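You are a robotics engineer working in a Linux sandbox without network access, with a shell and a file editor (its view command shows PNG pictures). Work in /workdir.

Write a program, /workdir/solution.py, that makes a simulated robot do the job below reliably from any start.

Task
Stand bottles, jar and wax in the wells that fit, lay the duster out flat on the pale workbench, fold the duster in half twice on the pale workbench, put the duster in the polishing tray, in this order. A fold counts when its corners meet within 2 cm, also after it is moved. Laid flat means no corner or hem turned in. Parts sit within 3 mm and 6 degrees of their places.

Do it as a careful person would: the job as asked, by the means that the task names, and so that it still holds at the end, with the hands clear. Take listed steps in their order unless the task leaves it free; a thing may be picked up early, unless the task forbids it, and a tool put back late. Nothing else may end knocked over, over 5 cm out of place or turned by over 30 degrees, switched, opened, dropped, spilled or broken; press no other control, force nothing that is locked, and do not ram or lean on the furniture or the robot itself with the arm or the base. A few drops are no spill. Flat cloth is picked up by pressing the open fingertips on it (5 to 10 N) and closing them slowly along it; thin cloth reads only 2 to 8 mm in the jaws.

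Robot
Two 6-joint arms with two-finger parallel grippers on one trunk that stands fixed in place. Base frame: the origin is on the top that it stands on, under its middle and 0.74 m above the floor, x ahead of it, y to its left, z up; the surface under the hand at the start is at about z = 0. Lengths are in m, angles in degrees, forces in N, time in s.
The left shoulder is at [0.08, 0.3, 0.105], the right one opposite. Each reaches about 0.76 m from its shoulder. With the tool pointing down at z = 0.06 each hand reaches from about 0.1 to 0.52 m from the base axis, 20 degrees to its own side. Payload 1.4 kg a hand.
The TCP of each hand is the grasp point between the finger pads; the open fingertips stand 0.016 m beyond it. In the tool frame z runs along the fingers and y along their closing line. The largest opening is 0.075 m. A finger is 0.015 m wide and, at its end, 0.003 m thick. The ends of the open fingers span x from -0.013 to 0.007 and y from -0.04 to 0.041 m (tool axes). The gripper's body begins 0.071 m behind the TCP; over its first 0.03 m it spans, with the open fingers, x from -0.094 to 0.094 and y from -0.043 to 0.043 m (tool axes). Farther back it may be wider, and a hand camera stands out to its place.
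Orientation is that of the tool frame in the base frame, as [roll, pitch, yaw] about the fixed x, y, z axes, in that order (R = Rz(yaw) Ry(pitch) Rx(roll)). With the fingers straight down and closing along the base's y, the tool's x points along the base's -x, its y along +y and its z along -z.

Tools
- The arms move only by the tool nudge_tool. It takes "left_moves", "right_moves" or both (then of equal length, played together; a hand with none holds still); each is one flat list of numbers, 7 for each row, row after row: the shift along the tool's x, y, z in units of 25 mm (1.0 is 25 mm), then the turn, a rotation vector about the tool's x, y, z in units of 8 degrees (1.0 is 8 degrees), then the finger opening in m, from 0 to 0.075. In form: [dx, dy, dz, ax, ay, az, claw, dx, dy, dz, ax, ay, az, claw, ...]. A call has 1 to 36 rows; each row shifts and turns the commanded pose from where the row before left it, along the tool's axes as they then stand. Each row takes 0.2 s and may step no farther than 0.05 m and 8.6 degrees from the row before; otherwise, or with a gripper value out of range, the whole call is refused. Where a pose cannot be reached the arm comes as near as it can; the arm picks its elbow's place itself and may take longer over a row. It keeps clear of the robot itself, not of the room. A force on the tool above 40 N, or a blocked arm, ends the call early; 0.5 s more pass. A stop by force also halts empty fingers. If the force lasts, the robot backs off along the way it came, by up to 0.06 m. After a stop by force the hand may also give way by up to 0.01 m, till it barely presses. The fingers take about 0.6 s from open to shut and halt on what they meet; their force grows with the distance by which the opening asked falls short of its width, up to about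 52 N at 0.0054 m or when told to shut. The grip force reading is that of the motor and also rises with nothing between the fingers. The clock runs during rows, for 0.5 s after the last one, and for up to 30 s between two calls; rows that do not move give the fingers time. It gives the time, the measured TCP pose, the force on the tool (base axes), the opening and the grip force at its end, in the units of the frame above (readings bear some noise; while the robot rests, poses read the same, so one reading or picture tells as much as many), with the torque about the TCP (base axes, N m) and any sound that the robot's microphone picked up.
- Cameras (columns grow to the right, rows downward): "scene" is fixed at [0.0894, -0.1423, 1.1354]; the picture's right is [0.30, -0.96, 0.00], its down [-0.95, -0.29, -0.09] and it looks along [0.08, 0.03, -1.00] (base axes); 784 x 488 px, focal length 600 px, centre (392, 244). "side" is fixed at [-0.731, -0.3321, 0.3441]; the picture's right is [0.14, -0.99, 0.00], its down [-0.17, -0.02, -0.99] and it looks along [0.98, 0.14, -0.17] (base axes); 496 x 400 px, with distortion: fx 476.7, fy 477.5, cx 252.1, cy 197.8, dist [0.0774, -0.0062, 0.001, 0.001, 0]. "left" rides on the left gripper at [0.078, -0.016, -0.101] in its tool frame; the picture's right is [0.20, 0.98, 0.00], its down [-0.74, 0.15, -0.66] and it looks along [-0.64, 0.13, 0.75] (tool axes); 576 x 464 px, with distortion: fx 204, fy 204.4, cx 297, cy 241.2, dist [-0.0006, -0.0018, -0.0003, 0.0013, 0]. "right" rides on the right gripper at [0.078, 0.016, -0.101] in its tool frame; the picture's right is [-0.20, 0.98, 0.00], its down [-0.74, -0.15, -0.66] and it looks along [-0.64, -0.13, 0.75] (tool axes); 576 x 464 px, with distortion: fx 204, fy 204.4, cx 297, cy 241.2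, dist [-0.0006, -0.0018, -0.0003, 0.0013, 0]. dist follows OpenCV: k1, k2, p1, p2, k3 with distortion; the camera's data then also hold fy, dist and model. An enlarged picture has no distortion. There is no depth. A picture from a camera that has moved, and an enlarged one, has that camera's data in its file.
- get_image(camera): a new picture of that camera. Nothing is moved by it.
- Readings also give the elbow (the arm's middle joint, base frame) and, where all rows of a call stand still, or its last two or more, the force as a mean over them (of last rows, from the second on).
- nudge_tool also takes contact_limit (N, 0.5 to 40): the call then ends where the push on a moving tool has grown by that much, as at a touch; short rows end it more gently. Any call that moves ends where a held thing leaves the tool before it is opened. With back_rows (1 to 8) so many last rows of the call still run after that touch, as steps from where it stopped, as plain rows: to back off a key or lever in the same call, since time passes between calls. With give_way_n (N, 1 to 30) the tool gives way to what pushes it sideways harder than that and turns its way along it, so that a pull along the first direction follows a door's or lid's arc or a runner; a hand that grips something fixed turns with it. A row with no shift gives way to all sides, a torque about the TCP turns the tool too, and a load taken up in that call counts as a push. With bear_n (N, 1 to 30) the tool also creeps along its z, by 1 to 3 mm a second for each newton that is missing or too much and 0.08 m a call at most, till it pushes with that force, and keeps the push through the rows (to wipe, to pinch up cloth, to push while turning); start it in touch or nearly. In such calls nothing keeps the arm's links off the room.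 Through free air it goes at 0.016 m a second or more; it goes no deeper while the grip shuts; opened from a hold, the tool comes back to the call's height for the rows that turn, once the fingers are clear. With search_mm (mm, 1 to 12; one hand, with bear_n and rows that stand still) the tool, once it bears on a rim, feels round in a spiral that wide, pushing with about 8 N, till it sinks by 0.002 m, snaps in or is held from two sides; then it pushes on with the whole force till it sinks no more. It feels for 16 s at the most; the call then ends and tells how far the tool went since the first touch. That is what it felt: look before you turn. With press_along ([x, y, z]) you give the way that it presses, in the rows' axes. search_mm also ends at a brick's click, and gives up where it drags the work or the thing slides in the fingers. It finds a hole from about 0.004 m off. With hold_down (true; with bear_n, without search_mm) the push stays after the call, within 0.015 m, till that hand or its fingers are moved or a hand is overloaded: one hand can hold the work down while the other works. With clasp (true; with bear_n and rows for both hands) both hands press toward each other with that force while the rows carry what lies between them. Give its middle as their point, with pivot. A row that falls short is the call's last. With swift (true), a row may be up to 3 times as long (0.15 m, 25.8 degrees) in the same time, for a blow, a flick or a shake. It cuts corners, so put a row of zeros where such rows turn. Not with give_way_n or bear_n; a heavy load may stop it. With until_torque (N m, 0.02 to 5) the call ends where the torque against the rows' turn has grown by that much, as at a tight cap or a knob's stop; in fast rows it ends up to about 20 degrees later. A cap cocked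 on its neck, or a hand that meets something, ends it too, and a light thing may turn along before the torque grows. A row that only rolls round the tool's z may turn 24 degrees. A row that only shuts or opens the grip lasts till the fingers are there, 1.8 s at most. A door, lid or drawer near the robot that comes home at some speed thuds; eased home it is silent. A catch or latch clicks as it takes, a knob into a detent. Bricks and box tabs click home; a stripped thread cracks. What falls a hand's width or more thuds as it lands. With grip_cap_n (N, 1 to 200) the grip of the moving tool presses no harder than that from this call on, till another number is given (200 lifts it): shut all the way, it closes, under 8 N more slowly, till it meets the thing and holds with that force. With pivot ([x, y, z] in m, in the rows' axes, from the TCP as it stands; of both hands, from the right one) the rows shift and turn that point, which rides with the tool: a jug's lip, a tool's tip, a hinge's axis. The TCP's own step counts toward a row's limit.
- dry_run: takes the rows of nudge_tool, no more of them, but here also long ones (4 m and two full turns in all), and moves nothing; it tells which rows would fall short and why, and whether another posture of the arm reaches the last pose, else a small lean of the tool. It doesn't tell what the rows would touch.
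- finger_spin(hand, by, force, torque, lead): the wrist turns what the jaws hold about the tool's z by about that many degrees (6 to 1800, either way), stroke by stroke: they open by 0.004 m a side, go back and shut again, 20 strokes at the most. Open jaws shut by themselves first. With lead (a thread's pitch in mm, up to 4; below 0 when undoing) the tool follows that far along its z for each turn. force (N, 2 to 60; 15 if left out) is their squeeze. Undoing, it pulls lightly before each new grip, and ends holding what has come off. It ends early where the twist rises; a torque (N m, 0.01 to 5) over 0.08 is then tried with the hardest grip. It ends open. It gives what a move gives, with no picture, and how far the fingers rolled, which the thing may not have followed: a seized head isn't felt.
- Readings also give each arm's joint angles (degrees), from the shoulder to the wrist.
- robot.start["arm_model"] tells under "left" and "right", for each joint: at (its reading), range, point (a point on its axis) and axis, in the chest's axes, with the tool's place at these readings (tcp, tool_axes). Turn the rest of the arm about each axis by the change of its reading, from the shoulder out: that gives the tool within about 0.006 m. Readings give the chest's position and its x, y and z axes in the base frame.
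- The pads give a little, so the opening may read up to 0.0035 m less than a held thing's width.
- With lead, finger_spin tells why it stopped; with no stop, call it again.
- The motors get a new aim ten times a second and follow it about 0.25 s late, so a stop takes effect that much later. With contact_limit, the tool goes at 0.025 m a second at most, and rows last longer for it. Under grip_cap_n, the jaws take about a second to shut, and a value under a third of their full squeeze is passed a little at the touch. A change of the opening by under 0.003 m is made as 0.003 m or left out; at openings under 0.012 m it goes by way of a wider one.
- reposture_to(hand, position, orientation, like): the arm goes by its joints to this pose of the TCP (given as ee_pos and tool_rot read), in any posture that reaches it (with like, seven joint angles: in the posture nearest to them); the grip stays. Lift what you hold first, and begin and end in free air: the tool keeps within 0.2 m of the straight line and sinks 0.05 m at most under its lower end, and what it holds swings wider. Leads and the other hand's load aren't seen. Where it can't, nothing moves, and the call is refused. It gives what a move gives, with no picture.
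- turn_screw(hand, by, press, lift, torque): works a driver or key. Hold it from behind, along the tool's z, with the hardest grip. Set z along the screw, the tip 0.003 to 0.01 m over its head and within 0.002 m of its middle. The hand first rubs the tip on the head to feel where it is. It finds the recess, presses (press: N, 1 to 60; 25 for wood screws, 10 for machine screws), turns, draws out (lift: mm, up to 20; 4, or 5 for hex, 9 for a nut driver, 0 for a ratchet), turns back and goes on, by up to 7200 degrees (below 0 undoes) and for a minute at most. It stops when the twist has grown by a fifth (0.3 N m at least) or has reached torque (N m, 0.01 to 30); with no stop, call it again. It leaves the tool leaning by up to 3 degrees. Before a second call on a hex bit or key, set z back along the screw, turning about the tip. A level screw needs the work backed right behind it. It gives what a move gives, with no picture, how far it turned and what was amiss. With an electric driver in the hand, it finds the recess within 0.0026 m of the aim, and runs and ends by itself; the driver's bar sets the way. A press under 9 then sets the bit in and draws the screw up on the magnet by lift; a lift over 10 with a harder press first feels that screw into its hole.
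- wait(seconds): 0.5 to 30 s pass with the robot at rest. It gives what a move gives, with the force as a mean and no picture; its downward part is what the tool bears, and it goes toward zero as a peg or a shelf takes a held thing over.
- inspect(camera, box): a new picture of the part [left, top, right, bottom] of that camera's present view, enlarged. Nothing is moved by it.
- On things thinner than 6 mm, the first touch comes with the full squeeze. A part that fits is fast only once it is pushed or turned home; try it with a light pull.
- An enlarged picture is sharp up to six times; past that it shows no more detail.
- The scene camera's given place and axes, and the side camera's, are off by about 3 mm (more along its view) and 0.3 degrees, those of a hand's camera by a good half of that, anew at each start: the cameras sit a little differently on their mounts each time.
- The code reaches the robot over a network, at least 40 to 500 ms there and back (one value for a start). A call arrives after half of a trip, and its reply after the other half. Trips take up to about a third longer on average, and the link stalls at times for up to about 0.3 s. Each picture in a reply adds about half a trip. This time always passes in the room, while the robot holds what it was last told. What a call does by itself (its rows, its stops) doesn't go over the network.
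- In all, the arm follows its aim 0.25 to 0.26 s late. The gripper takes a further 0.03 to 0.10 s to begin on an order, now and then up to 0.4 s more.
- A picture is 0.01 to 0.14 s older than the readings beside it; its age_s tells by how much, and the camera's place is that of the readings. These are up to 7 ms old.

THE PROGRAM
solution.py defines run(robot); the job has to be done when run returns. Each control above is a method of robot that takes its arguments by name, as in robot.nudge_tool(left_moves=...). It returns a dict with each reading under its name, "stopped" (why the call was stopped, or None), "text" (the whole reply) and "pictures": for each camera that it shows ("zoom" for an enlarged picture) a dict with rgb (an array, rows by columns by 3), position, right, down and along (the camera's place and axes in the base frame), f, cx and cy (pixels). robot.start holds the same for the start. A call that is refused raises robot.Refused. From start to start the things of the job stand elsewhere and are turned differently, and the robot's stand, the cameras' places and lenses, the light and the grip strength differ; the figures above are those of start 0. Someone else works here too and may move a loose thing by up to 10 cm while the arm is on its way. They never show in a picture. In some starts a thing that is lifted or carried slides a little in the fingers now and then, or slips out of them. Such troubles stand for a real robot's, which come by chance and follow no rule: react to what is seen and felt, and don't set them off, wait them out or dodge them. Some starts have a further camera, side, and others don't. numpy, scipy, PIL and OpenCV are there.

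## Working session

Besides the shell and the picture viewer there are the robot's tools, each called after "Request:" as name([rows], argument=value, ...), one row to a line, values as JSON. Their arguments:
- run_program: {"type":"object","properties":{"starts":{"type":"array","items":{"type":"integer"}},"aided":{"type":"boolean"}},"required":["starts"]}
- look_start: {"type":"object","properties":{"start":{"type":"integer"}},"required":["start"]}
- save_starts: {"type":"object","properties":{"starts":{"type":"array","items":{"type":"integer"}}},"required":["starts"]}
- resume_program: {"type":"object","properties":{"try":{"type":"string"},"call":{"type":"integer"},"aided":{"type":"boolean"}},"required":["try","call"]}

Start 0 reads:
clock: 0.0
left_ee_pos: [0.3987, 0.2976, 0.1278]
left_tool_rot: [-179.7, 0.2, -179.7]
left_contact_force: [0.2, -0.1, -0.4]
left_wrist_torque: [-0.01, -0.01, 0.02]
left_width: 0.075
left_grasp_force: 0.0
left_joint angles: [0.2, 24.7, 0.0, 73.7, 81.3, 89.7, 0.5]
left_elbow: [0.1901, 0.2991, 0.3449]
right_ee_pos: [0.3998, -0.2974, 0.1305]
right_tool_rot: [179.7, 0.5, 179.8]
right_contact_force: [-0.1, 0.7, 0.3]
right_wrist_torque: [-0.03, 0.0, 0.01]
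right_width: 0.075
right_grasp_force: 0.0
right_joint angles: [0.2, 24.8, 0.0, 72.9, 81.7, 89.7, 0.4]
right_elbow: [0.1913, -0.2989, 0.345]
chest position: [0.0001, -0.0001, 0.1049]
chest axes: [[1.0, 0.0, 0.0], [0.0, 1.0, 0.0], [0.0, 0.0, 1.0]]
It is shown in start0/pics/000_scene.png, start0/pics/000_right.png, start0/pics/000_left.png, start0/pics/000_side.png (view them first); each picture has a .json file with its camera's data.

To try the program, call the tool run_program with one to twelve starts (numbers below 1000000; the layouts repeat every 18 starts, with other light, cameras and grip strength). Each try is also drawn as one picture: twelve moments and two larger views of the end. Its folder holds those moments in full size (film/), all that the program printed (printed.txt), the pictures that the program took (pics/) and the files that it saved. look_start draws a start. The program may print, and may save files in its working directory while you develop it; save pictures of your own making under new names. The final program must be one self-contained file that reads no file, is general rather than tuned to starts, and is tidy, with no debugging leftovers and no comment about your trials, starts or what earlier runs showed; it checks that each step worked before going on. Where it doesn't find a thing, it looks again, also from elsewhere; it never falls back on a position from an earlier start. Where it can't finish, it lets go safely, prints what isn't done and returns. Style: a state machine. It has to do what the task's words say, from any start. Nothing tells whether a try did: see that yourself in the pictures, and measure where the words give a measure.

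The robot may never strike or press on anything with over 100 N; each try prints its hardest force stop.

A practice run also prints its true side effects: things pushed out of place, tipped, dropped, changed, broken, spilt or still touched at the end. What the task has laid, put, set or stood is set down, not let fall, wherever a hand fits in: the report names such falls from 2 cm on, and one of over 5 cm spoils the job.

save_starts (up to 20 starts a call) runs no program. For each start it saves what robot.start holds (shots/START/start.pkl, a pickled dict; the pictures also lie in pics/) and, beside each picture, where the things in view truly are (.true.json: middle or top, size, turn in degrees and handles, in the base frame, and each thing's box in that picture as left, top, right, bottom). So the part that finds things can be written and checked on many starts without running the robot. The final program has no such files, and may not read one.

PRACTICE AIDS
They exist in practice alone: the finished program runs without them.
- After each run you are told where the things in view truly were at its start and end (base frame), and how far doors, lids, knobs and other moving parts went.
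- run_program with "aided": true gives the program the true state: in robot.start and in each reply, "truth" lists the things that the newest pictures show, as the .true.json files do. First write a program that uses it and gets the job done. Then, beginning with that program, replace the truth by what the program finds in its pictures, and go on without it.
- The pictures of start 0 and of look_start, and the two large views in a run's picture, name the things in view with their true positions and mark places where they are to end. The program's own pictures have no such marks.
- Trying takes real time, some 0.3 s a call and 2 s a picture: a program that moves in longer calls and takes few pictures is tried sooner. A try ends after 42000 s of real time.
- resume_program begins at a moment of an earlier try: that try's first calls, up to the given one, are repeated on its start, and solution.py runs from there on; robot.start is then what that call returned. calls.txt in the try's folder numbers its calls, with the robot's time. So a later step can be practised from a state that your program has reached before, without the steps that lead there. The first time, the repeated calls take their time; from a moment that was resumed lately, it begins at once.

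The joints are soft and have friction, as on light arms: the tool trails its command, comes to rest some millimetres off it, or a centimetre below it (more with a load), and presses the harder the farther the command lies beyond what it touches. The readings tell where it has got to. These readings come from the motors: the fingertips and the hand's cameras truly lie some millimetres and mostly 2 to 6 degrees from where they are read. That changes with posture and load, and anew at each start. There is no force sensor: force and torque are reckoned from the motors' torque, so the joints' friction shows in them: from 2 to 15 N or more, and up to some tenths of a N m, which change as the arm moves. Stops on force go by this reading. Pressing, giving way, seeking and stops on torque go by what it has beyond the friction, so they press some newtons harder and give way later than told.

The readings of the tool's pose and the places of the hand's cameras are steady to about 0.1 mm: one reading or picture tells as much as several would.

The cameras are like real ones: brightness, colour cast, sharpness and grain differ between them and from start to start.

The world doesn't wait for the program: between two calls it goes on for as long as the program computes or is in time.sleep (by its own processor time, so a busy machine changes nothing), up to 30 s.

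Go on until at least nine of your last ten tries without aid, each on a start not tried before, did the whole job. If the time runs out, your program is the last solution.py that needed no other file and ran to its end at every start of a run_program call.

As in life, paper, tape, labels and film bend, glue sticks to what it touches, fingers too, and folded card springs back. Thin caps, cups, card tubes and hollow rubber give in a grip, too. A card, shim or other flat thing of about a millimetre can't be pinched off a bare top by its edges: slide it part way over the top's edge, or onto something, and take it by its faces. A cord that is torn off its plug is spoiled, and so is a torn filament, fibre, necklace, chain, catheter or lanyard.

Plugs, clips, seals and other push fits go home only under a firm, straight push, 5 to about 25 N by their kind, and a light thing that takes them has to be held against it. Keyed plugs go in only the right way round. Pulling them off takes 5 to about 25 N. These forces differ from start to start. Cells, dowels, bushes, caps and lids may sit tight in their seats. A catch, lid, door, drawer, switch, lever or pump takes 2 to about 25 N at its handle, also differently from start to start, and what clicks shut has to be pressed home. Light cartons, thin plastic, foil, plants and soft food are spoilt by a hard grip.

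```bash
cd /workdir; ls -laR . | head -50; nproc; free -g; python3 -c "import numpy, scipy, cv2, PIL; print(numpy.__version__, scipy.__version__, cv2.__version__, PIL.__version__)"; python3 --version; for f in start0/pics/*.json; do echo $f; cat $f; echo; done
```

```text
.:
total 16
drwxr-xr-x  4 agent agent 4096 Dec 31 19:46 .
drwxr-xr-x 22 root  root  4096 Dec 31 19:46 ..
drwxr-xr-x  2 agent agent 4096 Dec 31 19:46 pics
drwxr-xr-x  3 agent agent 4096 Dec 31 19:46 start0

./pics:
total 8
drwxr-xr-x 2 agent agent 4096 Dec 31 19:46 .
drwxr-xr-x 4 agent agent 4096 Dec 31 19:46 ..

./start0:
total 12
drwxr-xr-x 3 agent agent 4096 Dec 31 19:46 .
drwxr-xr-x 4 agent agent 4096 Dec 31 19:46 ..
drwxr-xr-x 2 agent agent 4096 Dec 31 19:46 pics

./start0/pics:
total 1528
drwxr-xr-x 2 agent agent   4096 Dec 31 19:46 .
drwxr-xr-x 3 agent agent   4096 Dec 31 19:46 ..
-rw-r--r-- 1 agent agent    276 Jan  1  1970 000_left.json
-rw-r--r-- 1 agent agent 332767 Jan  1  1970 000_left.png
-rw-r--r-- 1 agent agent    278 Jan  1  1970 000_right.json
-rw-r--r-- 1 agent agent 385369 Jan  1  1970 000_right.png
-rw-r--r-- 1 agent agent    198 Jan  1  1970 000_scene.json
-rw-r--r-- 1 agent agent 556327 Jan  1  1970 000_scene.png
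-rw-r--r-- 1 agent agent    275 Jan  1  1970 000_side.json
-rw-r--r-- 1 agent agent 256561 Jan  1  1970 000_side.png
2
               total        used        free      shared  buff/cache   available
Mem:               3           0           3           0           0           3
Swap:              0           0           0
2.3.5 1.16.1 4.12.0 12.3.0
Python 3.13.15
start0/pics/000_left.json
{"position": [0.3208, 0.2815, 0.2284], "right": [-0.2072, 0.9783, -0.0064], "down": [0.7341, 0.1598, 0.66], "along": [0.6467, 0.132, -0.7512], "f": 204.0, "cx": 297.0, "cy": 241.2, "fy": 204.4, "dist": [-0.0006, -0.0018, -0.0003, 0.0013, 0], "model": "radial", "age_s": 0.016}
start0/pics/000_right.json
{"position": [0.3211, -0.2812, 0.2309], "right": [0.2067, 0.9783, 0.0074], "down": [0.731, -0.1594, 0.6635], "along": [0.6504, -0.1318, -0.7482], "f": 204.0, "cx": 297.0, "cy": 241.2, "fy": 204.4, "dist": [-0.0006, -0.0018, -0.0003, 0.0013, 0], "model": "radial", "age_s": 0.04}
start0/pics/000_scene.json
{"position": [0.0894, -0.1423, 1.1354], "right": [0.2961, -0.9552, 0.0], "down": [-0.9517, -0.295, -0.0854], "along": [0.0816, 0.0253, -0.9963], "f": 600.4, "cx": 392.0, "cy": 244.0, "age_s": 0.014}
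start0/pics/000_side.json
{"position": [-0.731, -0.3321, 0.3441], "right": [0.1416, -0.9899, 0.0], "down": [-0.1689, -0.0242, -0.9853], "along": [0.9754, 0.1395, -0.1707], "f": 476.7, "cx": 252.1, "cy": 197.8, "fy": 477.5, "dist": [0.0774, -0.0062, 0.001, 0.001, 0], "model": "radial", "age_s": 0.019}
```

View /workdir/start0/pics/000_scene.png

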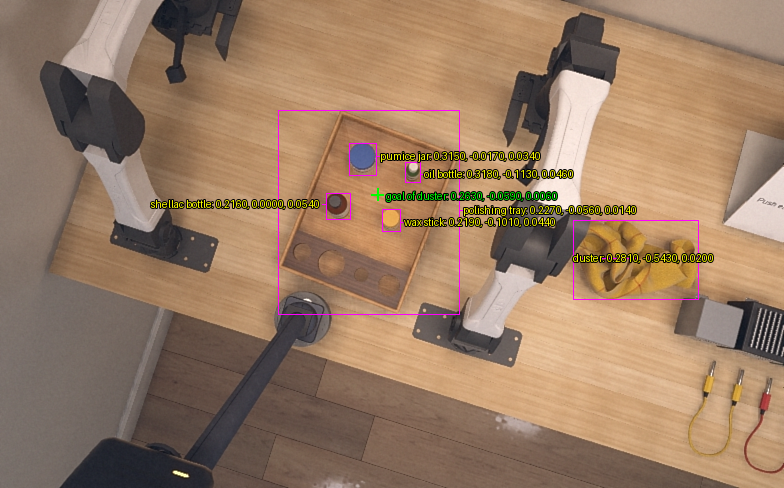

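View /workdir/start0/pics/000_right.png

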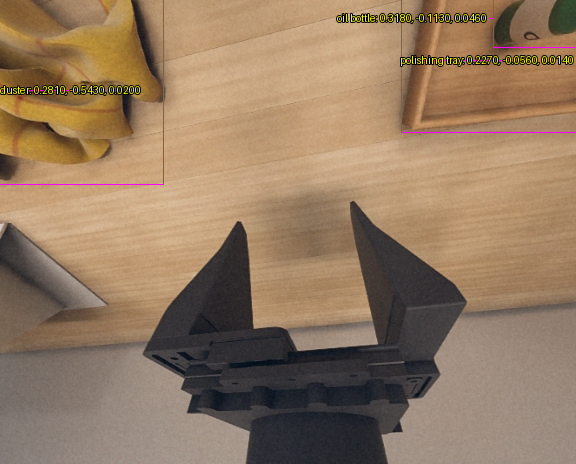

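View /workdir/start0/pics/000_left.png

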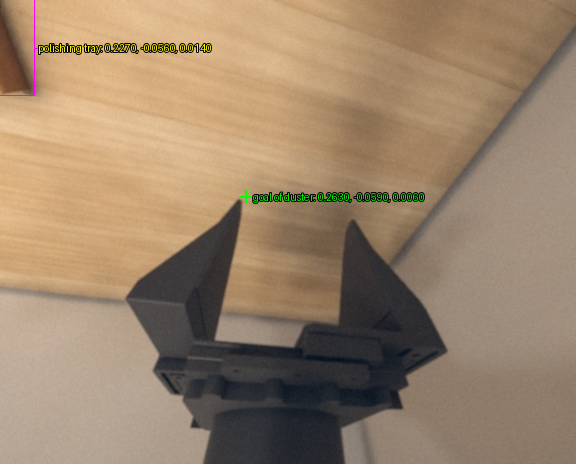

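View /workdir/start0/pics/000_side.png

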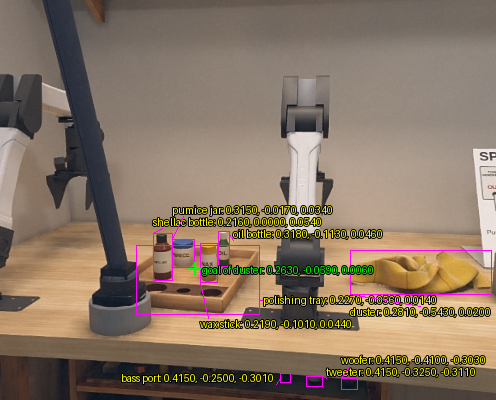

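Request:
save_starts(starts=[0,1,2,3,4,5,6,7,8,9,10,11,12,13,14,15,16,17])

```text
shots/0: start.pkl, pics/000_scene.true.json, pics/000_right.true.json, pics/000_left.true.json, pics/000_side.true.json
shots/1: start.pkl, pics/000_scene.true.json, pics/000_right.true.json, pics/000_left.true.json, pics/000_side.true.json
shots/2: start.pkl, pics/000_scene.true.json, pics/000_right.true.json, pics/000_left.true.json, pics/000_side.true.json
shots/3: start.pkl, pics/000_scene.true.json, pics/000_right.true.json, pics/000_left.true.json, pics/000_side.true.json
shots/4: start.pkl, pics/000_scene.true.json, pics/000_right.true.json, pics/000_left.true.json, pics/000_side.true.json
shots/5: start.pkl, pics/000_scene.true.json, pics/000_right.true.json, pics/000_left.true.json, pics/000_side.true.json
shots/6: start.pkl, pics/000_scene.true.json, pics/000_right.true.json, pics/000_left.true.json, pics/000_side.true.json
shots/7: start.pkl, pics/000_scene.true.json, pics/000_right.true.json, pics/000_left.true.json, pics/000_side.true.json
shots/8: start.pkl, pics/000_scene.true.json, pics/000_right.true.json, pics/000_left.true.json, pics/000_side.true.json
shots/9: start.pkl, pics/000_scene.true.json, pics/000_right.true.json, pics/000_left.true.json, pics/000_side.true.json
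shots/10: start.pkl, pics/000_scene.true.json, pics/000_right.true.json, pics/000_left.true.json, pics/000_side.true.json
shots/11: start.pkl, pics/000_scene.true.json, pics/000_right.true.json, pics/000_left.true.json, pics/000_side.true.json
shots/12: start.pkl, pics/000_scene.true.json, pics/000_right.true.json, pics/000_left.true.json, pics/000_side.true.json
shots/13: start.pkl, pics/000_scene.true.json, pics/000_right.true.json, pics/000_left.true.json, pics/000_side.true.json
shots/14: start.pkl, pics/000_scene.true.json, pics/000_right.true.json, pics/000_left.true.json, pics/000_side.true.json
shots/15: start.pkl, pics/000_scene.true.json, pics/000_right.true.json, pics/000_left.true.json, pics/000_side.true.json
shots/16: start.pkl, pics/000_scene.true.json, pics/000_right.true.json, pics/000_left.true.json, pics/000_side.true.json
shots/17: start.pkl, pics/000_scene.true.json, pics/000_right.true.json, pics/000_left.true.json, pics/000_side.true.json
```

```bash
cd /workdir; ls -la shots/0 shots/0/pics; cat shots/0/pics/000_scene.true.json; echo; cat shots/0/pics/000_side.true.json; echo; python3 -c "
import pickle
d=pickle.load(open('shots/0/start.pkl','rb'))
for k,v in d.items():
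    if k=='pictures':
        for c,p in v.items(): print(c,{a:(b.shape if hasattr(b,'shape') and len(b.shape)>1 else b) for a,b in p.items()})
    else: print(k,repr(v))
"
```

```text
shots/0:
total 3288
drwxr-xr-x  3 agent agent    4096 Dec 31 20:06 .
drwxr-xr-x 20 agent agent    4096 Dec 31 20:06 ..
drwxr-xr-x  2 agent agent    4096 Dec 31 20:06 pics
-rw-r--r--  1 agent agent 3351914 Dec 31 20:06 start.pkl

shots/0/pics:
total 1604
drwxr-xr-x 2 agent agent   4096 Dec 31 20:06 .
drwxr-xr-x 3 agent agent   4096 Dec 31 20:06 ..
-rw-r--r-- 1 agent agent    276 Jan  1  1970 000_left.json
-rw-r--r-- 1 agent agent 355353 Jan  1  1970 000_left.png
-rw-r--r-- 1 agent agent   1690 Jan  1  1970 000_left.true.json
-rw-r--r-- 1 agent agent    278 Jan  1  1970 000_right.json
-rw-r--r-- 1 agent agent 410425 Jan  1  1970 000_right.png
-rw-r--r-- 1 agent agent   1748 Jan  1  1970 000_right.true.json
-rw-r--r-- 1 agent agent    198 Jan  1  1970 000_scene.json
-rw-r--r-- 1 agent agent 575751 Jan  1  1970 000_scene.png
-rw-r--r-- 1 agent agent   1839 Jan  1  1970 000_scene.true.json
-rw-r--r-- 1 agent agent    275 Jan  1  1970 000_side.json
-rw-r--r-- 1 agent agent 249998 Jan  1  1970 000_side.png
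-rw-r--r-- 1 agent agent   1926 Jan  1  1970 000_side.true.json
{"time_s": 0.0, "things": [{"name": "polishing tray", "centre": [0.227, -0.056, 0.014], "size": [0.24, 0.32, 0.028], "yaw": 86.0, "tilt": 0, "foot_top_z": [0.0, 0.028], "box": [278, 110, 459, 314]}, {"name": "shellac bottle", "centre": [0.216, 0.0, 0.054], "size": [0.039, 0.039, 0.095], "yaw": 86.0, "tilt": 0, "foot_top_z": [0.006, 0.101], "box": [326, 193, 350, 219]}, {"name": "oil bottle", "centre": [0.318, -0.113, 0.046], "size": [0.025, 0.025, 0.08], "yaw": 86.0, "tilt": 0, "foot_top_z": [0.006, 0.086], "box": [405, 162, 420, 182]}, {"name": "pumice jar", "centre": [0.315, -0.017, 0.034], "size": [0.049, 0.049, 0.055], "yaw": 86.0, "tilt": 0, "foot_top_z": [0.006, 0.061], "box": [349, 143, 376, 175]}, {"name": "wax stick", "centre": [0.219, -0.101, 0.044], "size": [0.032, 0.032, 0.075], "yaw": 86.0, "tilt": 0, "foot_top_z": [0.006, 0.081], "box": [382, 209, 400, 231]}, {"name": "duster", "centre": [0.281, -0.543, 0.02], "corners": [[0.247, -0.397, 0.007], [0.266, -0.675, 0.006], [0.352, -0.65, 0.012], [0.306, -0.407, 0.004]], "top_z": 0.065, "own_corners": [[0.243, -0.427, 0.001], [0.34, -0.489, 0.001], [0.264, -0.643, 0.001], [0.31, -0.592, 0.065]], "lies_open": 0.23, "box": [573, 220, 698, 299]}, {"name": "pale workbench", "top": [0.34, -0.345, 0.0], "size": [1.65, 0.78], "yaw": 90.0}, {"name": "polishing tray", "top": [0.263, -0.059, 0.006], "size": [0.224, 0.232], "yaw": 86.0}, {"name": "bass port", "centre": [0.415, -0.25, -0.301], "size": [0.034, 0.034, 0.043], "yaw": -90.0, "tilt": 0, "foot_top_z": [-0.323, -0.28]}, {"name": "tweeter", "centre": [0.415, -0.325, -0.311], "size": [0.042, 0.042, 0.024], "yaw": -90.0, "tilt": 0, "foot_top_z": [-0.323, -0.299]}, {"name": "woofer", "centre": [0.415, -0.41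, -0.303], "size": [0.058, 0.058, 0.039], "yaw": -90.0, "tilt": 0, "foot_top_z": [-0.323, -0.284]}]}
{"time_s": 0.0, "things": [{"name": "polishing tray", "centre": [0.227, -0.056, 0.014], "size": [0.24, 0.32, 0.028], "yaw": 86.0, "tilt": 0, "foot_top_z": [0.0, 0.028], "box": [136, 245, 259, 314]}, {"name": "shellac bottle", "centre": [0.216, 0.0, 0.054], "size": [0.039, 0.039, 0.095], "yaw": 86.0, "tilt": 0, "foot_top_z": [0.006, 0.101], "box": [153, 233, 172, 280]}, {"name": "oil bottle", "centre": [0.318, -0.113, 0.046], "size": [0.025, 0.025, 0.08], "yaw": 86.0, "tilt": 0, "foot_top_z": [0.006, 0.086], "box": [218, 231, 229, 266]}, {"name": "pumice jar", "centre": [0.315, -0.017, 0.034], "size": [0.049, 0.049, 0.055], "yaw": 86.0, "tilt": 0, "foot_top_z": [0.006, 0.061], "box": [172, 239, 194, 267]}, {"name": "wax stick", "centre": [0.219, -0.101, 0.044], "size": [0.032, 0.032, 0.075], "yaw": 86.0, "tilt": 0, "foot_top_z": [0.006, 0.081], "box": [200, 243, 217, 282]}, {"name": "duster", "centre": [0.281, -0.543, 0.02], "corners": [[0.247, -0.397, 0.007], [0.266, -0.675, 0.006], [0.352, -0.65, 0.012], [0.306, -0.407, 0.004]], "top_z": 0.065, "own_corners": [[0.243, -0.427, 0.001], [0.34, -0.489, 0.001], [0.264, -0.643, 0.001], [0.31, -0.592, 0.065]], "lies_open": 0.23, "box": [350, 250, 491, 294]}, {"name": "pale workbench", "top": [0.34, -0.345, 0.0], "size": [1.65, 0.78], "yaw": 90.0}, {"name": "polishing tray", "top": [0.263, -0.059, 0.006], "size": [0.224, 0.232], "yaw": 86.0}, {"name": "bass port", "centre": [0.415, -0.25, -0.301], "size": [0.034, 0.034, 0.043], "yaw": -90.0, "tilt": 0, "foot_top_z": [-0.323, -0.28], "box": [280, 373, 290, 382]}, {"name": "tweeter", "centre": [0.415, -0.325, -0.311], "size": [0.042, 0.042, 0.024], "yaw": -90.0, "tilt": 0, "foot_top_z":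 [-0.323, -0.299], "box": [306, 376, 322, 386]}, {"name": "woofer", "centre": [0.415, -0.41, -0.303], "size": [0.058, 0.058, 0.039], "yaw": -90.0, "tilt": 0, "foot_top_z": [-0.323, -0.284], "box": [341, 378, 357, 389]}]}
stopped None
text 'clock: 0.0\nleft_ee_pos: [0.3987, 0.2976, 0.1278]\nleft_tool_rot: [-179.7, 0.2, -179.7]\nleft_contact_force: [0.2, -0.1, -0.4]\nleft_wrist_torque: [-0.01, -0.01, 0.02]\nleft_width: 0.075\nleft_grasp_force: 0.0\nleft_joint angles: [0.2, 24.7, 0.0, 73.7, 81.3, 89.7, 0.5]\nleft_elbow: [0.1901, 0.2991, 0.3449]\nright_ee_pos: [0.3998, -0.2974, 0.1305]\nright_tool_rot: [179.7, 0.5, 179.8]\nright_contact_force: [-0.1, 0.7, 0.3]\nright_wrist_torque: [-0.03, 0.0, 0.01]\nright_width: 0.075\nright_grasp_force: 0.0\nright_joint angles: [0.2, 24.8, 0.0, 72.9, 81.7, 89.7, 0.4]\nright_elbow: [0.1913, -0.2989, 0.345]\nchest position: [0.0001, -0.0001, 0.1049]\nchest axes: [[1.0, 0.0, 0.0], [0.0, 1.0, 0.0], [0.0, 0.0, 1.0]]'
clock 0.0
left_ee_pos [0.3987, 0.2976, 0.1278]
left_tool_rot [-179.7, 0.2, -179.7]
left_contact_force [0.2, -0.1, -0.4]
left_wrist_torque [-0.01, -0.01, 0.02]
left_width 0.075
left_grasp_force 0.0
left_joint angles [0.2, 24.7, 0.0, 73.7, 81.3, 89.7, 0.5]
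left_elbow [0.1901, 0.2991, 0.3449]
right_ee_pos [0.3998, -0.2974, 0.1305]
right_tool_rot [179.7, 0.5, 179.8]
right_contact_force [-0.1, 0.7, 0.3]
right_wrist_torque [-0.03, 0.0, 0.01]
right_width 0.075
right_grasp_force 0.0
right_joint angles [0.2, 24.8, 0.0, 72.9, 81.7, 89.7, 0.4]
right_elbow [0.1913, -0.2989, 0.345]
chest position [0.0001, -0.0001, 0.1049]
chest axes [[1.0, 0.0, 0.0], [0.0, 1.0, 0.0], [0.0, 0.0, 1.0]]
scene {'position': array([ 0.0894, -0.1423,  1.1354]), 'right': array([ 0.2961, -0.9552,  0.    ]), 'down': array([-0.9517, -0.295 , -0.0854]), 'along': array([ 0.0816,  0.0253, -0.9963]), 'f': 600.4, 'cx': 392.0, 'cy': 244.0, 'age_s': 0.014, 'rgb': (488, 784, 3)}
right {'position': array([ 0.3211, -0.2812,  0.2309]), 'right': array([0.2067, 0.9783, 0.0074]), 'down': array([ 0.731 , -0.1594,  0.6635]), 'along': array([ 0.6504, -0.1318, -0.7482]), 'f': 204.0, 'cx': 297.0, 'cy': 241.2, 'fy': 204.4, 'dist': array([-0.0006, -0.0018, -0.0003,  0.0013,  0.    ]), 'model': 'radial', 'age_s': 0.04, 'rgb': (464, 576, 3)}
left {'position': array([0.3208, 0.2815, 0.2284]), 'right': array([-0.2072,  0.9783, -0.0064]), 'down': array([0.7341, 0.1598, 0.66  ]), 'along': array([ 0.6467,  0.132 , -0.7512]), 'f': 204.0, 'cx': 297.0, 'cy': 241.2, 'fy': 204.4, 'dist': array([-0.0006, -0.0018, -0.0003,  0.0013,  0.    ]), 'model': 'radial', 'age_s': 0.016, 'rgb': (464, 576, 3)}
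side {'position': array([-0.731 , -0.3321,  0.3441]), 'right': array([ 0.1416, -0.9899,  0.    ]), 'down': array([-0.1689, -0.0242, -0.9853]), 'along': array([ 0.9754,  0.1395, -0.1707]), 'f': 476.7, 'cx': 252.1, 'cy': 197.8, 'fy': 477.5, 'dist': array([ 0.0774, -0.0062,  0.001 ,  0.001 ,  0.    ]), 'model': 'radial', 'age_s': 0.019, 'rgb': (400, 496, 3)}
arm_model {'left': {'at': [0.24, 24.73, 0.0, 73.72, 81.3, 89.72, 0.52], 'range': [[-148.0, 173.0], [-88.0, 118.0], [0.0, 0.0], [2.0, 175.0], [-88.0, 88.0], [2.0, 178.0], [-118.0, 118.0]], 'point': [[0.06, 0.3, -0.0409], [0.08, 0.2999, 0.0], [0.08, 0.2999, 0.0], [0.1904, 0.2994, 0.2398], [0.4416, 0.2984, 0.2632], [0.4814, 0.2982, 0.1894], [0.4421, 0.2982, 0.1539]], 'axis': [[0.0, 0.0, -1.0], [0.0042, 1.0, 0.0], [0.0, 0.0, 0.0], [0.0042, 1.0, 0.0], [0.0042, 1.0, 0.0], [1.0, -0.0042, 0.0044], [-0.0044, 0.0048, 1.0]], 'slides': [False, False, False, False, False, False, False], 'tcp': [0.3987, 0.2974, 0.0227], 'tool_axes': [[-1.0, -0.0048, -0.0044], [-0.0048, 1.0, -0.0049], [0.0044, -0.0048, -1.0]]}, 'right': {'at': [0.24, 24.83, 0.0, 72.91, 81.74, 89.66, 0.42], 'range': [[-148.0, 173.0], [-88.0, 118.0], [0.0, 0.0], [2.0, 175.0], [-88.0, 88.0], [2.0, 178.0], [-118.0, 118.0]], 'point': [[0.06, -0.3, -0.0409], [0.08, -0.2999, 0.0], [0.08, -0.2999, 0.0], [0.1909, -0.2994, 0.2396], [0.4417, -0.2984, 0.2661], [0.4819, -0.2982, 0.1924], [0.4427, -0.2982, 0.1568]], 'axis': [[0.0, 0.0, 1.0], [-0.0042, 1.0, 0.0], [0.0, 0.0, 0.0], [-0.0042, 1.0, 0.0], [-0.0042, 1.0, 0.0], [-1.0, -0.0042, -0.0091], [0.0091, 0.006, -0.9999]], 'slides': [False, False, False, False, False, False, False], 'tcp': [0.3999, -0.2973, 0.0254], 'tool_axes': [[-1.0, 0.0032, -0.009], [0.0031, 1.0, 0.006], [0.0091, 0.006, -0.9999]]}}
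```

```bash
cd /workdir; mkdir -p dev view; cat > dev/mont.py <<'E'
import cv2, numpy as np, sys
def mont(ims, cols, scale=1.0, labels=None):
    h=max(i.shape[0] for i in ims); w=max(i.shape[1] for i in ims)
    rows=(len(ims)+cols-1)//cols
    out=np.zeros((rows*h,cols*w,3),np.uint8)
    for k,i in enumerate(ims):
        i=i.copy()
        if i.ndim==2: i=cv2.cvtColor(i,cv2.COLOR_GRAY2BGR)
        if labels: cv2.putText(i,str(labels[k]),(5,22),0,0.7,(0,0,255),2)
        out[(k//cols)*h:(k//cols)*h+i.shape[0],(k%cols)*w:(k%cols)*w+i.shape[1]]=i
    if scale!=1: out=cv2.resize(out,None,fx=scale,fy=scale,interpolation=cv2.INTER_AREA if scale<1 else cv2.INTER_CUBIC)
    return out
E
python3 -c "
import sys; sys.path.insert(0,'dev')
from mont import *
import json,pickle
for a in range(3):
    ims=[cv2.imread(f'shots/{s}/pics/000_scene.png') for s in range(a*6,a*6+6)]
    cv2.imwrite(f'view/scenes{a}.png',mont(ims,2,1,list(range(a*6,a*6+6))))
for s in range(18):
    d=pickle.load(open(f'shots/{s}/start.pkl','rb'))
    t=json.load(open(f'shots/{s}/pics/000_scene.true.json'))['things']
    print(s,list(d['pictures']),d['pictures']['scene']['position'],d['pictures']['scene']['f'],d['pictures']['scene']['rgb'].shape,d['pictures']['left']['rgb'].shape,d['pictures']['left']['f'],d['left_ee_pos'],d['right_ee_pos'])
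    for x in t:
        if x['name'] in('bass port','tweeter','woofer'): continue
        if x['name']=='duster': print('   duster',x['centre'],x['lies_open'],x['top_z'])
        else: print('  ',x['name'],x.get('centre',x.get('top')),x['size'],x['yaw'])
"
```

```text
0 ['scene', 'right', 'left', 'side'] [ 0.0894 -0.1423  1.1354] 600.4 (488, 784, 3) (464, 576, 3) 204.0 [0.3987, 0.2976, 0.1278] [0.3998, -0.2974, 0.1305]
   polishing tray [0.227, -0.056, 0.014] [0.24, 0.32, 0.028] 86.0
   shellac bottle [0.216, 0.0, 0.054] [0.039, 0.039, 0.095] 86.0
   oil bottle [0.318, -0.113, 0.046] [0.025, 0.025, 0.08] 86.0
   pumice jar [0.315, -0.017, 0.034] [0.049, 0.049, 0.055] 86.0
   wax stick [0.219, -0.101, 0.044] [0.032, 0.032, 0.075] 86.0
   duster [0.281, -0.543, 0.02] 0.23 0.065
   pale workbench [0.34, -0.345, 0.0] [1.65, 0.78] 90.0
   polishing tray [0.263, -0.059, 0.006] [0.224, 0.232] 86.0
1 ['scene', 'right', 'left', 'side'] [ 0.0323 -0.0577  1.1338] 659.3 (488, 784, 3) (464, 576, 3) 204.0 [0.3979, 0.2975, 0.1326] [0.3984, -0.2975, 0.1313]
   polishing tray [0.242, -0.007, 0.014] [0.24, 0.32, 0.028] -164.0
   shellac bottle [0.193, -0.037, 0.054] [0.039, 0.039, 0.095] -164.0
   oil bottle [0.263, 0.098, 0.046] [0.025, 0.025, 0.08] -164.0
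   pumice jar [0.175, 0.061, 0.034] [0.049, 0.049, 0.055] -164.0
   wax stick [0.286, 0.0, 0.044] [0.032, 0.032, 0.075] -164.0
   duster [0.223, 0.576, 0.02] 0.25 0.063
   pale workbench [0.06, 0.345, 0.0] [1.65, 0.78] -90.0
   polishing tray [0.232, 0.027, 0.006] [0.224, 0.232] -164.0
2 ['scene', 'right', 'left', 'side'] [-0.0044  0.1908  1.0928] 670.4 (488, 784, 3) (464, 576, 3) 204.0 [0.3993, 0.2975, 0.1211] [0.3981, -0.2977, 0.1309]
   polishing tray [0.345, 0.061, 0.014] [0.24, 0.32, 0.028] 158.0
   shellac bottle [0.289, 0.067, 0.054] [0.039, 0.039, 0.095] 158.0
   oil bottle [0.427, 0.131, 0.046] [0.025, 0.025, 0.08] 158.0
   pumice jar [0.335, 0.157, 0.034] [0.049, 0.049, 0.055] 158.0
   wax stick [0.385, 0.04, 0.044] [0.032, 0.032, 0.075] 158.0
   duster [0.304, 0.62, 0.022] 0.25 0.088
   pale workbench [0.16, 0.345, 0.0] [1.65, 0.78] -90.0
   polishing tray [0.359, 0.095, 0.006] [0.224, 0.232] 158.0
3 ['scene', 'right', 'left', 'side'] [0.1464 0.1539 1.096 ] 528.2 (488, 784, 3) (464, 576, 3) 204.0 [0.3986, 0.2973, 0.1322] [0.3986, -0.2973, 0.1311]
   polishing tray [0.312, 0.009, 0.014] [0.24, 0.32, 0.028] 23.0
   shellac bottle [0.357, 0.044, 0.054] [0.039, 0.039, 0.095] 23.0
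   oil bottle [0.304, -0.098, 0.046] [0.025, 0.025, 0.08] 23.0
   pumice jar [0.387, -0.052, 0.034] [0.049, 0.049, 0.055] 23.0
   wax stick [0.269, -0.004, 0.044] [0.032, 0.032, 0.075] 23.0
   duster [0.266, 0.511, 0.023] 0.19 0.062
   pale workbench [0.21, 0.295, 0.0] [1.65, 0.78] -90.0
   polishing tray [0.326, -0.024, 0.006] [0.224, 0.232] 23.0
   yellow plug [0.435, 0.703, 0.007] [0.014, 0.014, 0.07] 90.0
4 ['scene', 'right', 'left', 'side'] [0.1274 0.0913 1.1138] 588.3 (488, 784, 3) (464, 576, 3) 204.0 [0.3969, 0.2976, 0.133] [0.3977, -0.2973, 0.131]
   polishing tray [0.382, 0.024, 0.014] [0.24, 0.32, 0.028] -172.0
   shellac bottle [0.33, 0.001, 0.054] [0.039, 0.039, 0.095] -172.0
   oil bottle [0.417, 0.125, 0.046] [0.025, 0.025, 0.08] -172.0
   pumice jar [0.325, 0.101, 0.034] [0.049, 0.049, 0.055] -172.0
   wax stick [0.427, 0.025, 0.044] [0.032, 0.032, 0.075] -172.0
   duster [0.226, 0.581, 0.02] 0.2 0.063
   pale workbench [0.16, 0.345, 0.0] [1.65, 0.78] -90.0
   polishing tray [0.376, 0.059, 0.006] [0.224, 0.232] -172.0
5 ['scene', 'right', 'left', 'side'] [-0.1131  0.0054  1.0681] 670.4 (488, 784, 3) (464, 576, 3) 204.0 [0.3983, 0.2975, 0.1323] [0.3981, -0.2976, 0.1308]
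   polishing tray [0.342, -0.052, 0.014] [0.24, 0.32, 0.028] 177.0
   shellac bottle [0.287, -0.064, 0.054] [0.039, 0.039, 0.095] 177.0
   oil bottle [0.397, 0.041, 0.046] [0.025, 0.025, 0.08] 177.0
   pumice jar [0.301, 0.035, 0.034] [0.049, 0.049, 0.055] 177.0
   wax stick [0.387, -0.059, 0.044] [0.032, 0.032, 0.075] 177.0
   duster [0.132, 0.553, 0.02] 0.22 0.062
   pale workbench [0.11, 0.295, 0.0] [1.65, 0.78] -90.0
   polishing tray [0.344, -0.016, 0.006] [0.224, 0.232] 177.0
   yellow plug [0.335, 0.703, 0.007] [0.014, 0.014, 0.07] 90.0
6 ['scene', 'right', 'left', 'side'] [0.1513 0.2032 1.1779] 482.6 (488, 784, 3) (464, 576, 3) 204.0 [0.3988, 0.2973, 0.1315] [0.3986, -0.2978, 0.131]
   polishing tray [0.365, -0.103, 0.014] [0.24, 0.32, 0.028] 77.0
   shellac bottle [0.363, -0.046, 0.054] [0.039, 0.039, 0.095] 77.0
   oil bottle [0.446, -0.173, 0.046] [0.025, 0.025, 0.08] 77.0
   pumice jar [0.458, -0.078, 0.034] [0.049, 0.049, 0.055] 77.0
   wax stick [0.35, -0.145, 0.044] [0.032, 0.032, 0.075] 77.0
   duster [0.23, 0.628, 0.024] 0.19 0.058
   pale workbench [0.16, 0.345, 0.0] [1.65, 0.78] -90.0
   polishing tray [0.4, -0.111, 0.006] [0.224, 0.232] 77.0
7 ['scene', 'right', 'left', 'side'] [0.4953 0.337  1.4049] 670.4 (488, 784, 3) (464, 576, 3) 204.0 [0.398, 0.2974, 0.1336] [0.3972, -0.2971, 0.1319]
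   polishing tray [0.379, -0.026, 0.014] [0.24, 0.32, 0.028] -93.0
   shellac bottle [0.391, -0.082, 0.054] [0.039, 0.039, 0.095] -93.0
   oil bottle [0.287, 0.028, 0.046] [0.025, 0.025, 0.08] -93.0
   pumice jar [0.292, -0.067, 0.034] [0.049, 0.049, 0.055] -93.0
   wax stick [0.386, 0.019, 0.044] [0.032, 0.032, 0.075] -93.0
   duster [0.313, 0.556, 0.023] 0.19 0.062
   pale workbench [0.21, 0.295, 0.0] [1.65, 0.78] -90.0
   polishing tray [0.343, -0.024, 0.006] [0.224, 0.232] -93.0
   yellow plug [0.435, 0.703, 0.007] [0.014, 0.014, 0.07] 90.0
8 ['scene', 'right', 'left', 'side'] [0.1592 0.2114 1.1359] 562.0 (488, 784, 3) (464, 576, 3) 204.0 [0.3994, 0.2972, 0.1093] [0.3995, -0.2975, 0.1303]
   polishing tray [0.322, 0.097, 0.014] [0.24, 0.32, 0.028] -117.0
   shellac bottle [0.311, 0.041, 0.054] [0.039, 0.039, 0.095] -117.0
   oil bottle [0.259, 0.184, 0.046] [0.025, 0.025, 0.08] -117.0
   pumice jar [0.226, 0.095, 0.034] [0.049, 0.049, 0.055] -117.0
   wax stick [0.347, 0.135, 0.044] [0.032, 0.032, 0.075] -117.0
   duster [0.328, 0.651, 0.022] 0.26 0.09
   polishing tray [0.29, 0.113, 0.006] [0.224, 0.232] -117.0
9 ['scene', 'right', 'left', 'side'] [0.3086 0.0574 1.1283] 578.6 (488, 784, 3) (464, 576, 3) 204.0 [0.3991, 0.2974, 0.132] [0.3982, -0.2974, 0.1314]
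   polishing tray [0.243, -0.012, 0.014] [0.24, 0.32, 0.028] 29.0
   shellac bottle [0.284, 0.028, 0.054] [0.039, 0.039, 0.095] 29.0
   oil bottle [0.244, -0.119, 0.046] [0.025, 0.025, 0.08] 29.0
   pumice jar [0.323, -0.065, 0.034] [0.049, 0.049, 0.055] 29.0
   wax stick [0.201, -0.029, 0.044] [0.032, 0.032, 0.075] 29.0
   duster [0.294, 0.571, 0.017] 0.27 0.065
   pale workbench [0.16, 0.345, 0.0] [1.65, 0.78] -90.0
   polishing tray [0.26, -0.043, 0.006] [0.224, 0.232] 29.0
10 ['scene', 'right', 'left', 'side'] [0.2257 0.2974 1.1987] 430.8 (488, 784, 3) (464, 576, 3) 204.0 [0.3983, 0.2974, 0.1335] [0.3982, -0.2972, 0.1311]
   polishing tray [0.34, -0.131, 0.014] [0.24, 0.32, 0.028] -15.0
   shellac bottle [0.397, -0.131, 0.054] [0.039, 0.039, 0.095] -15.0
   oil bottle [0.267, -0.209, 0.046] [0.025, 0.025, 0.08] -15.0
   pumice jar [0.361, -0.225, 0.034] [0.049, 0.049, 0.055] -15.0
   wax stick [0.298, -0.114, 0.044] [0.032, 0.032, 0.075] -15.0
   duster [0.305, 0.626, 0.022] 0.23 0.071
   pale workbench [0.16, 0.345, 0.0] [1.65, 0.78] -90.0
   polishing tray [0.331, -0.166, 0.006] [0.224, 0.232] -15.0
11 ['scene', 'right', 'left', 'side'] [0.127  0.3263 1.0816] 397.2 (488, 784, 3) (464, 576, 3) 204.0 [0.3988, 0.2974, 0.1319] [0.3988, -0.2975, 0.131]
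   polishing tray [0.284, 0.064, 0.014] [0.24, 0.32, 0.028] -107.0
   shellac bottle [0.282, 0.007, 0.054] [0.039, 0.039, 0.095] -107.0
   oil bottle [0.208, 0.14, 0.046] [0.025, 0.025, 0.08] -107.0
   pumice jar [0.19, 0.046, 0.034] [0.049, 0.049, 0.055] -107.0
   wax stick [0.302, 0.106, 0.044] [0.032, 0.032, 0.075] -107.0
   duster [0.179, 0.561, 0.021] 0.21 0.066
   pale workbench [0.16, 0.295, 0.0] [1.65, 0.78] -90.0
   polishing tray [0.249, 0.075, 0.006] [0.224, 0.232] -107.0
   yellow plug [0.385, 0.703, 0.007] [0.014, 0.014, 0.07] 90.0
12 ['scene', 'right', 'left', 'side'] [ 0.0982 -0.0833  1.1365] 630.7 (488, 784, 3) (464, 576, 3) 204.0 [0.3989, 0.2977, 0.1311] [0.3998, -0.298, 0.1308]
   polishing tray [0.242, -0.015, 0.014] [0.24, 0.32, 0.028] 0.0
   shellac bottle [0.297, 0.0, 0.054] [0.039, 0.039, 0.095] 0.0
   oil bottle [0.192, -0.11, 0.046] [0.025, 0.025, 0.08] 0.0
   pumice jar [0.287, -0.1, 0.034] [0.049, 0.049, 0.055] 0.0
   wax stick [0.197, -0.01, 0.044] [0.032, 0.032, 0.075] 0.0
   duster [0.27, -0.635, 0.028] 0.19 0.093
   pale workbench [0.34, -0.345, 0.0] [1.65, 0.78] 90.0
   polishing tray [0.242, -0.051, 0.006] [0.224, 0.232] 0.0
13 ['scene', 'right', 'left', 'side'] [ 0.2164 -0.0489  1.1328] 416.0 (488, 784, 3) (464, 576, 3) 204.0 [0.3986, 0.2974, 0.1318] [0.3977, -0.2971, 0.1311]
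   polishing tray [0.319, -0.051, 0.014] [0.24, 0.32, 0.028] -93.0
   shellac bottle [0.332, -0.107, 0.054] [0.039, 0.039, 0.095] -93.0
   oil bottle [0.227, 0.003, 0.046] [0.025, 0.025, 0.08] -93.0
   pumice jar [0.232, -0.092, 0.034] [0.049, 0.049, 0.055] -93.0
   wax stick [0.327, -0.007, 0.044] [0.032, 0.032, 0.075] -93.0
   duster [0.276, 0.694, 0.048] 0.21 0.119
   pale workbench [0.16, 0.395, 0.0] [1.65, 0.78] -90.0
   polishing tray [0.283, -0.05, 0.006] [0.224, 0.232] -93.0
14 ['scene', 'right', 'left', 'side'] [0.6    0.2743 1.0138] 657.3 (488, 784, 3) (464, 576, 3) 204.0 [0.3981, 0.2974, 0.1318] [0.3981, -0.297, 0.131]
   polishing tray [0.325, 0.06, 0.014] [0.24, 0.32, 0.028] 117.0
   shellac bottle [0.286, 0.103, 0.054] [0.039, 0.039, 0.095] 117.0
   oil bottle [0.432, 0.059, 0.046] [0.025, 0.025, 0.08] 117.0
   pumice jar [0.38, 0.139, 0.034] [0.049, 0.049, 0.055] 117.0
   wax stick [0.34, 0.018, 0.044] [0.032, 0.032, 0.075] 117.0
   duster [0.353, 0.472, 0.019] 0.26 0.063
   pale workbench [0.21, 0.295, 0.0] [1.65, 0.78] -90.0
   polishing tray [0.357, 0.077, 0.006] [0.224, 0.232] 117.0
   yellow plug [0.435, 0.703, 0.007] [0.014, 0.014, 0.07] 90.0
15 ['scene', 'right', 'left', 'side'] [0.2503 0.0896 1.142 ] 606.9 (488, 784, 3) (464, 576, 3) 204.0 [0.3991, 0.2972, 0.131] [0.3994, -0.2975, 0.1309]
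   polishing tray [0.386, 0.134, 0.014] [0.24, 0.32, 0.028] 53.0
   shellac bottle [0.408, 0.186, 0.054] [0.039, 0.039, 0.095] 53.0
   oil bottle [0.432, 0.036, 0.046] [0.025, 0.025, 0.08] 53.0
   pumice jar [0.481, 0.118, 0.034] [0.049, 0.049, 0.055] 53.0
   wax stick [0.355, 0.101, 0.044] [0.032, 0.032, 0.075] 53.0
   duster [0.297, 0.564, 0.021] 0.21 0.071
   pale workbench [0.21, 0.395, 0.0] [1.65, 0.78] -90.0
   polishing tray [0.415, 0.112, 0.006] [0.224, 0.232] 53.0
16 ['scene', 'right', 'left', 'side'] [0.1298 0.2613 1.424 ] 606.5 (488, 784, 3) (464, 576, 3) 204.0 [0.3985, 0.2974, 0.1319] [0.3975, -0.2977, 0.131]
   polishing tray [0.417, -0.046, 0.014] [0.24, 0.32, 0.028] 0.0
   shellac bottle [0.472, -0.032, 0.054] [0.039, 0.039, 0.095] 0.0
   oil bottle [0.366, -0.141, 0.046] [0.025, 0.025, 0.08] 0.0
   pumice jar [0.461, -0.132, 0.034] [0.049, 0.049, 0.055] 0.0
   wax stick [0.372, -0.041, 0.044] [0.032, 0.032, 0.075] 0.0
   duster [0.305, 0.494, 0.02] 0.27 0.059
   pale workbench [0.21, 0.245, 0.0] [1.65, 0.78] -90.0
   polishing tray [0.416, -0.082, 0.006] [0.224, 0.232] 0.0
   yellow plug [0.435, 0.653, 0.007] [0.014, 0.014, 0.07] 90.0Traceback (most recent call last):
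  File "<string>", line 15, in <module>
    else: print('  ',x['name'],x.get('centre',x.get('top')),x['size'],x['yaw'])
                                                            ~^^^^^^^^
KeyError: 'size'
```

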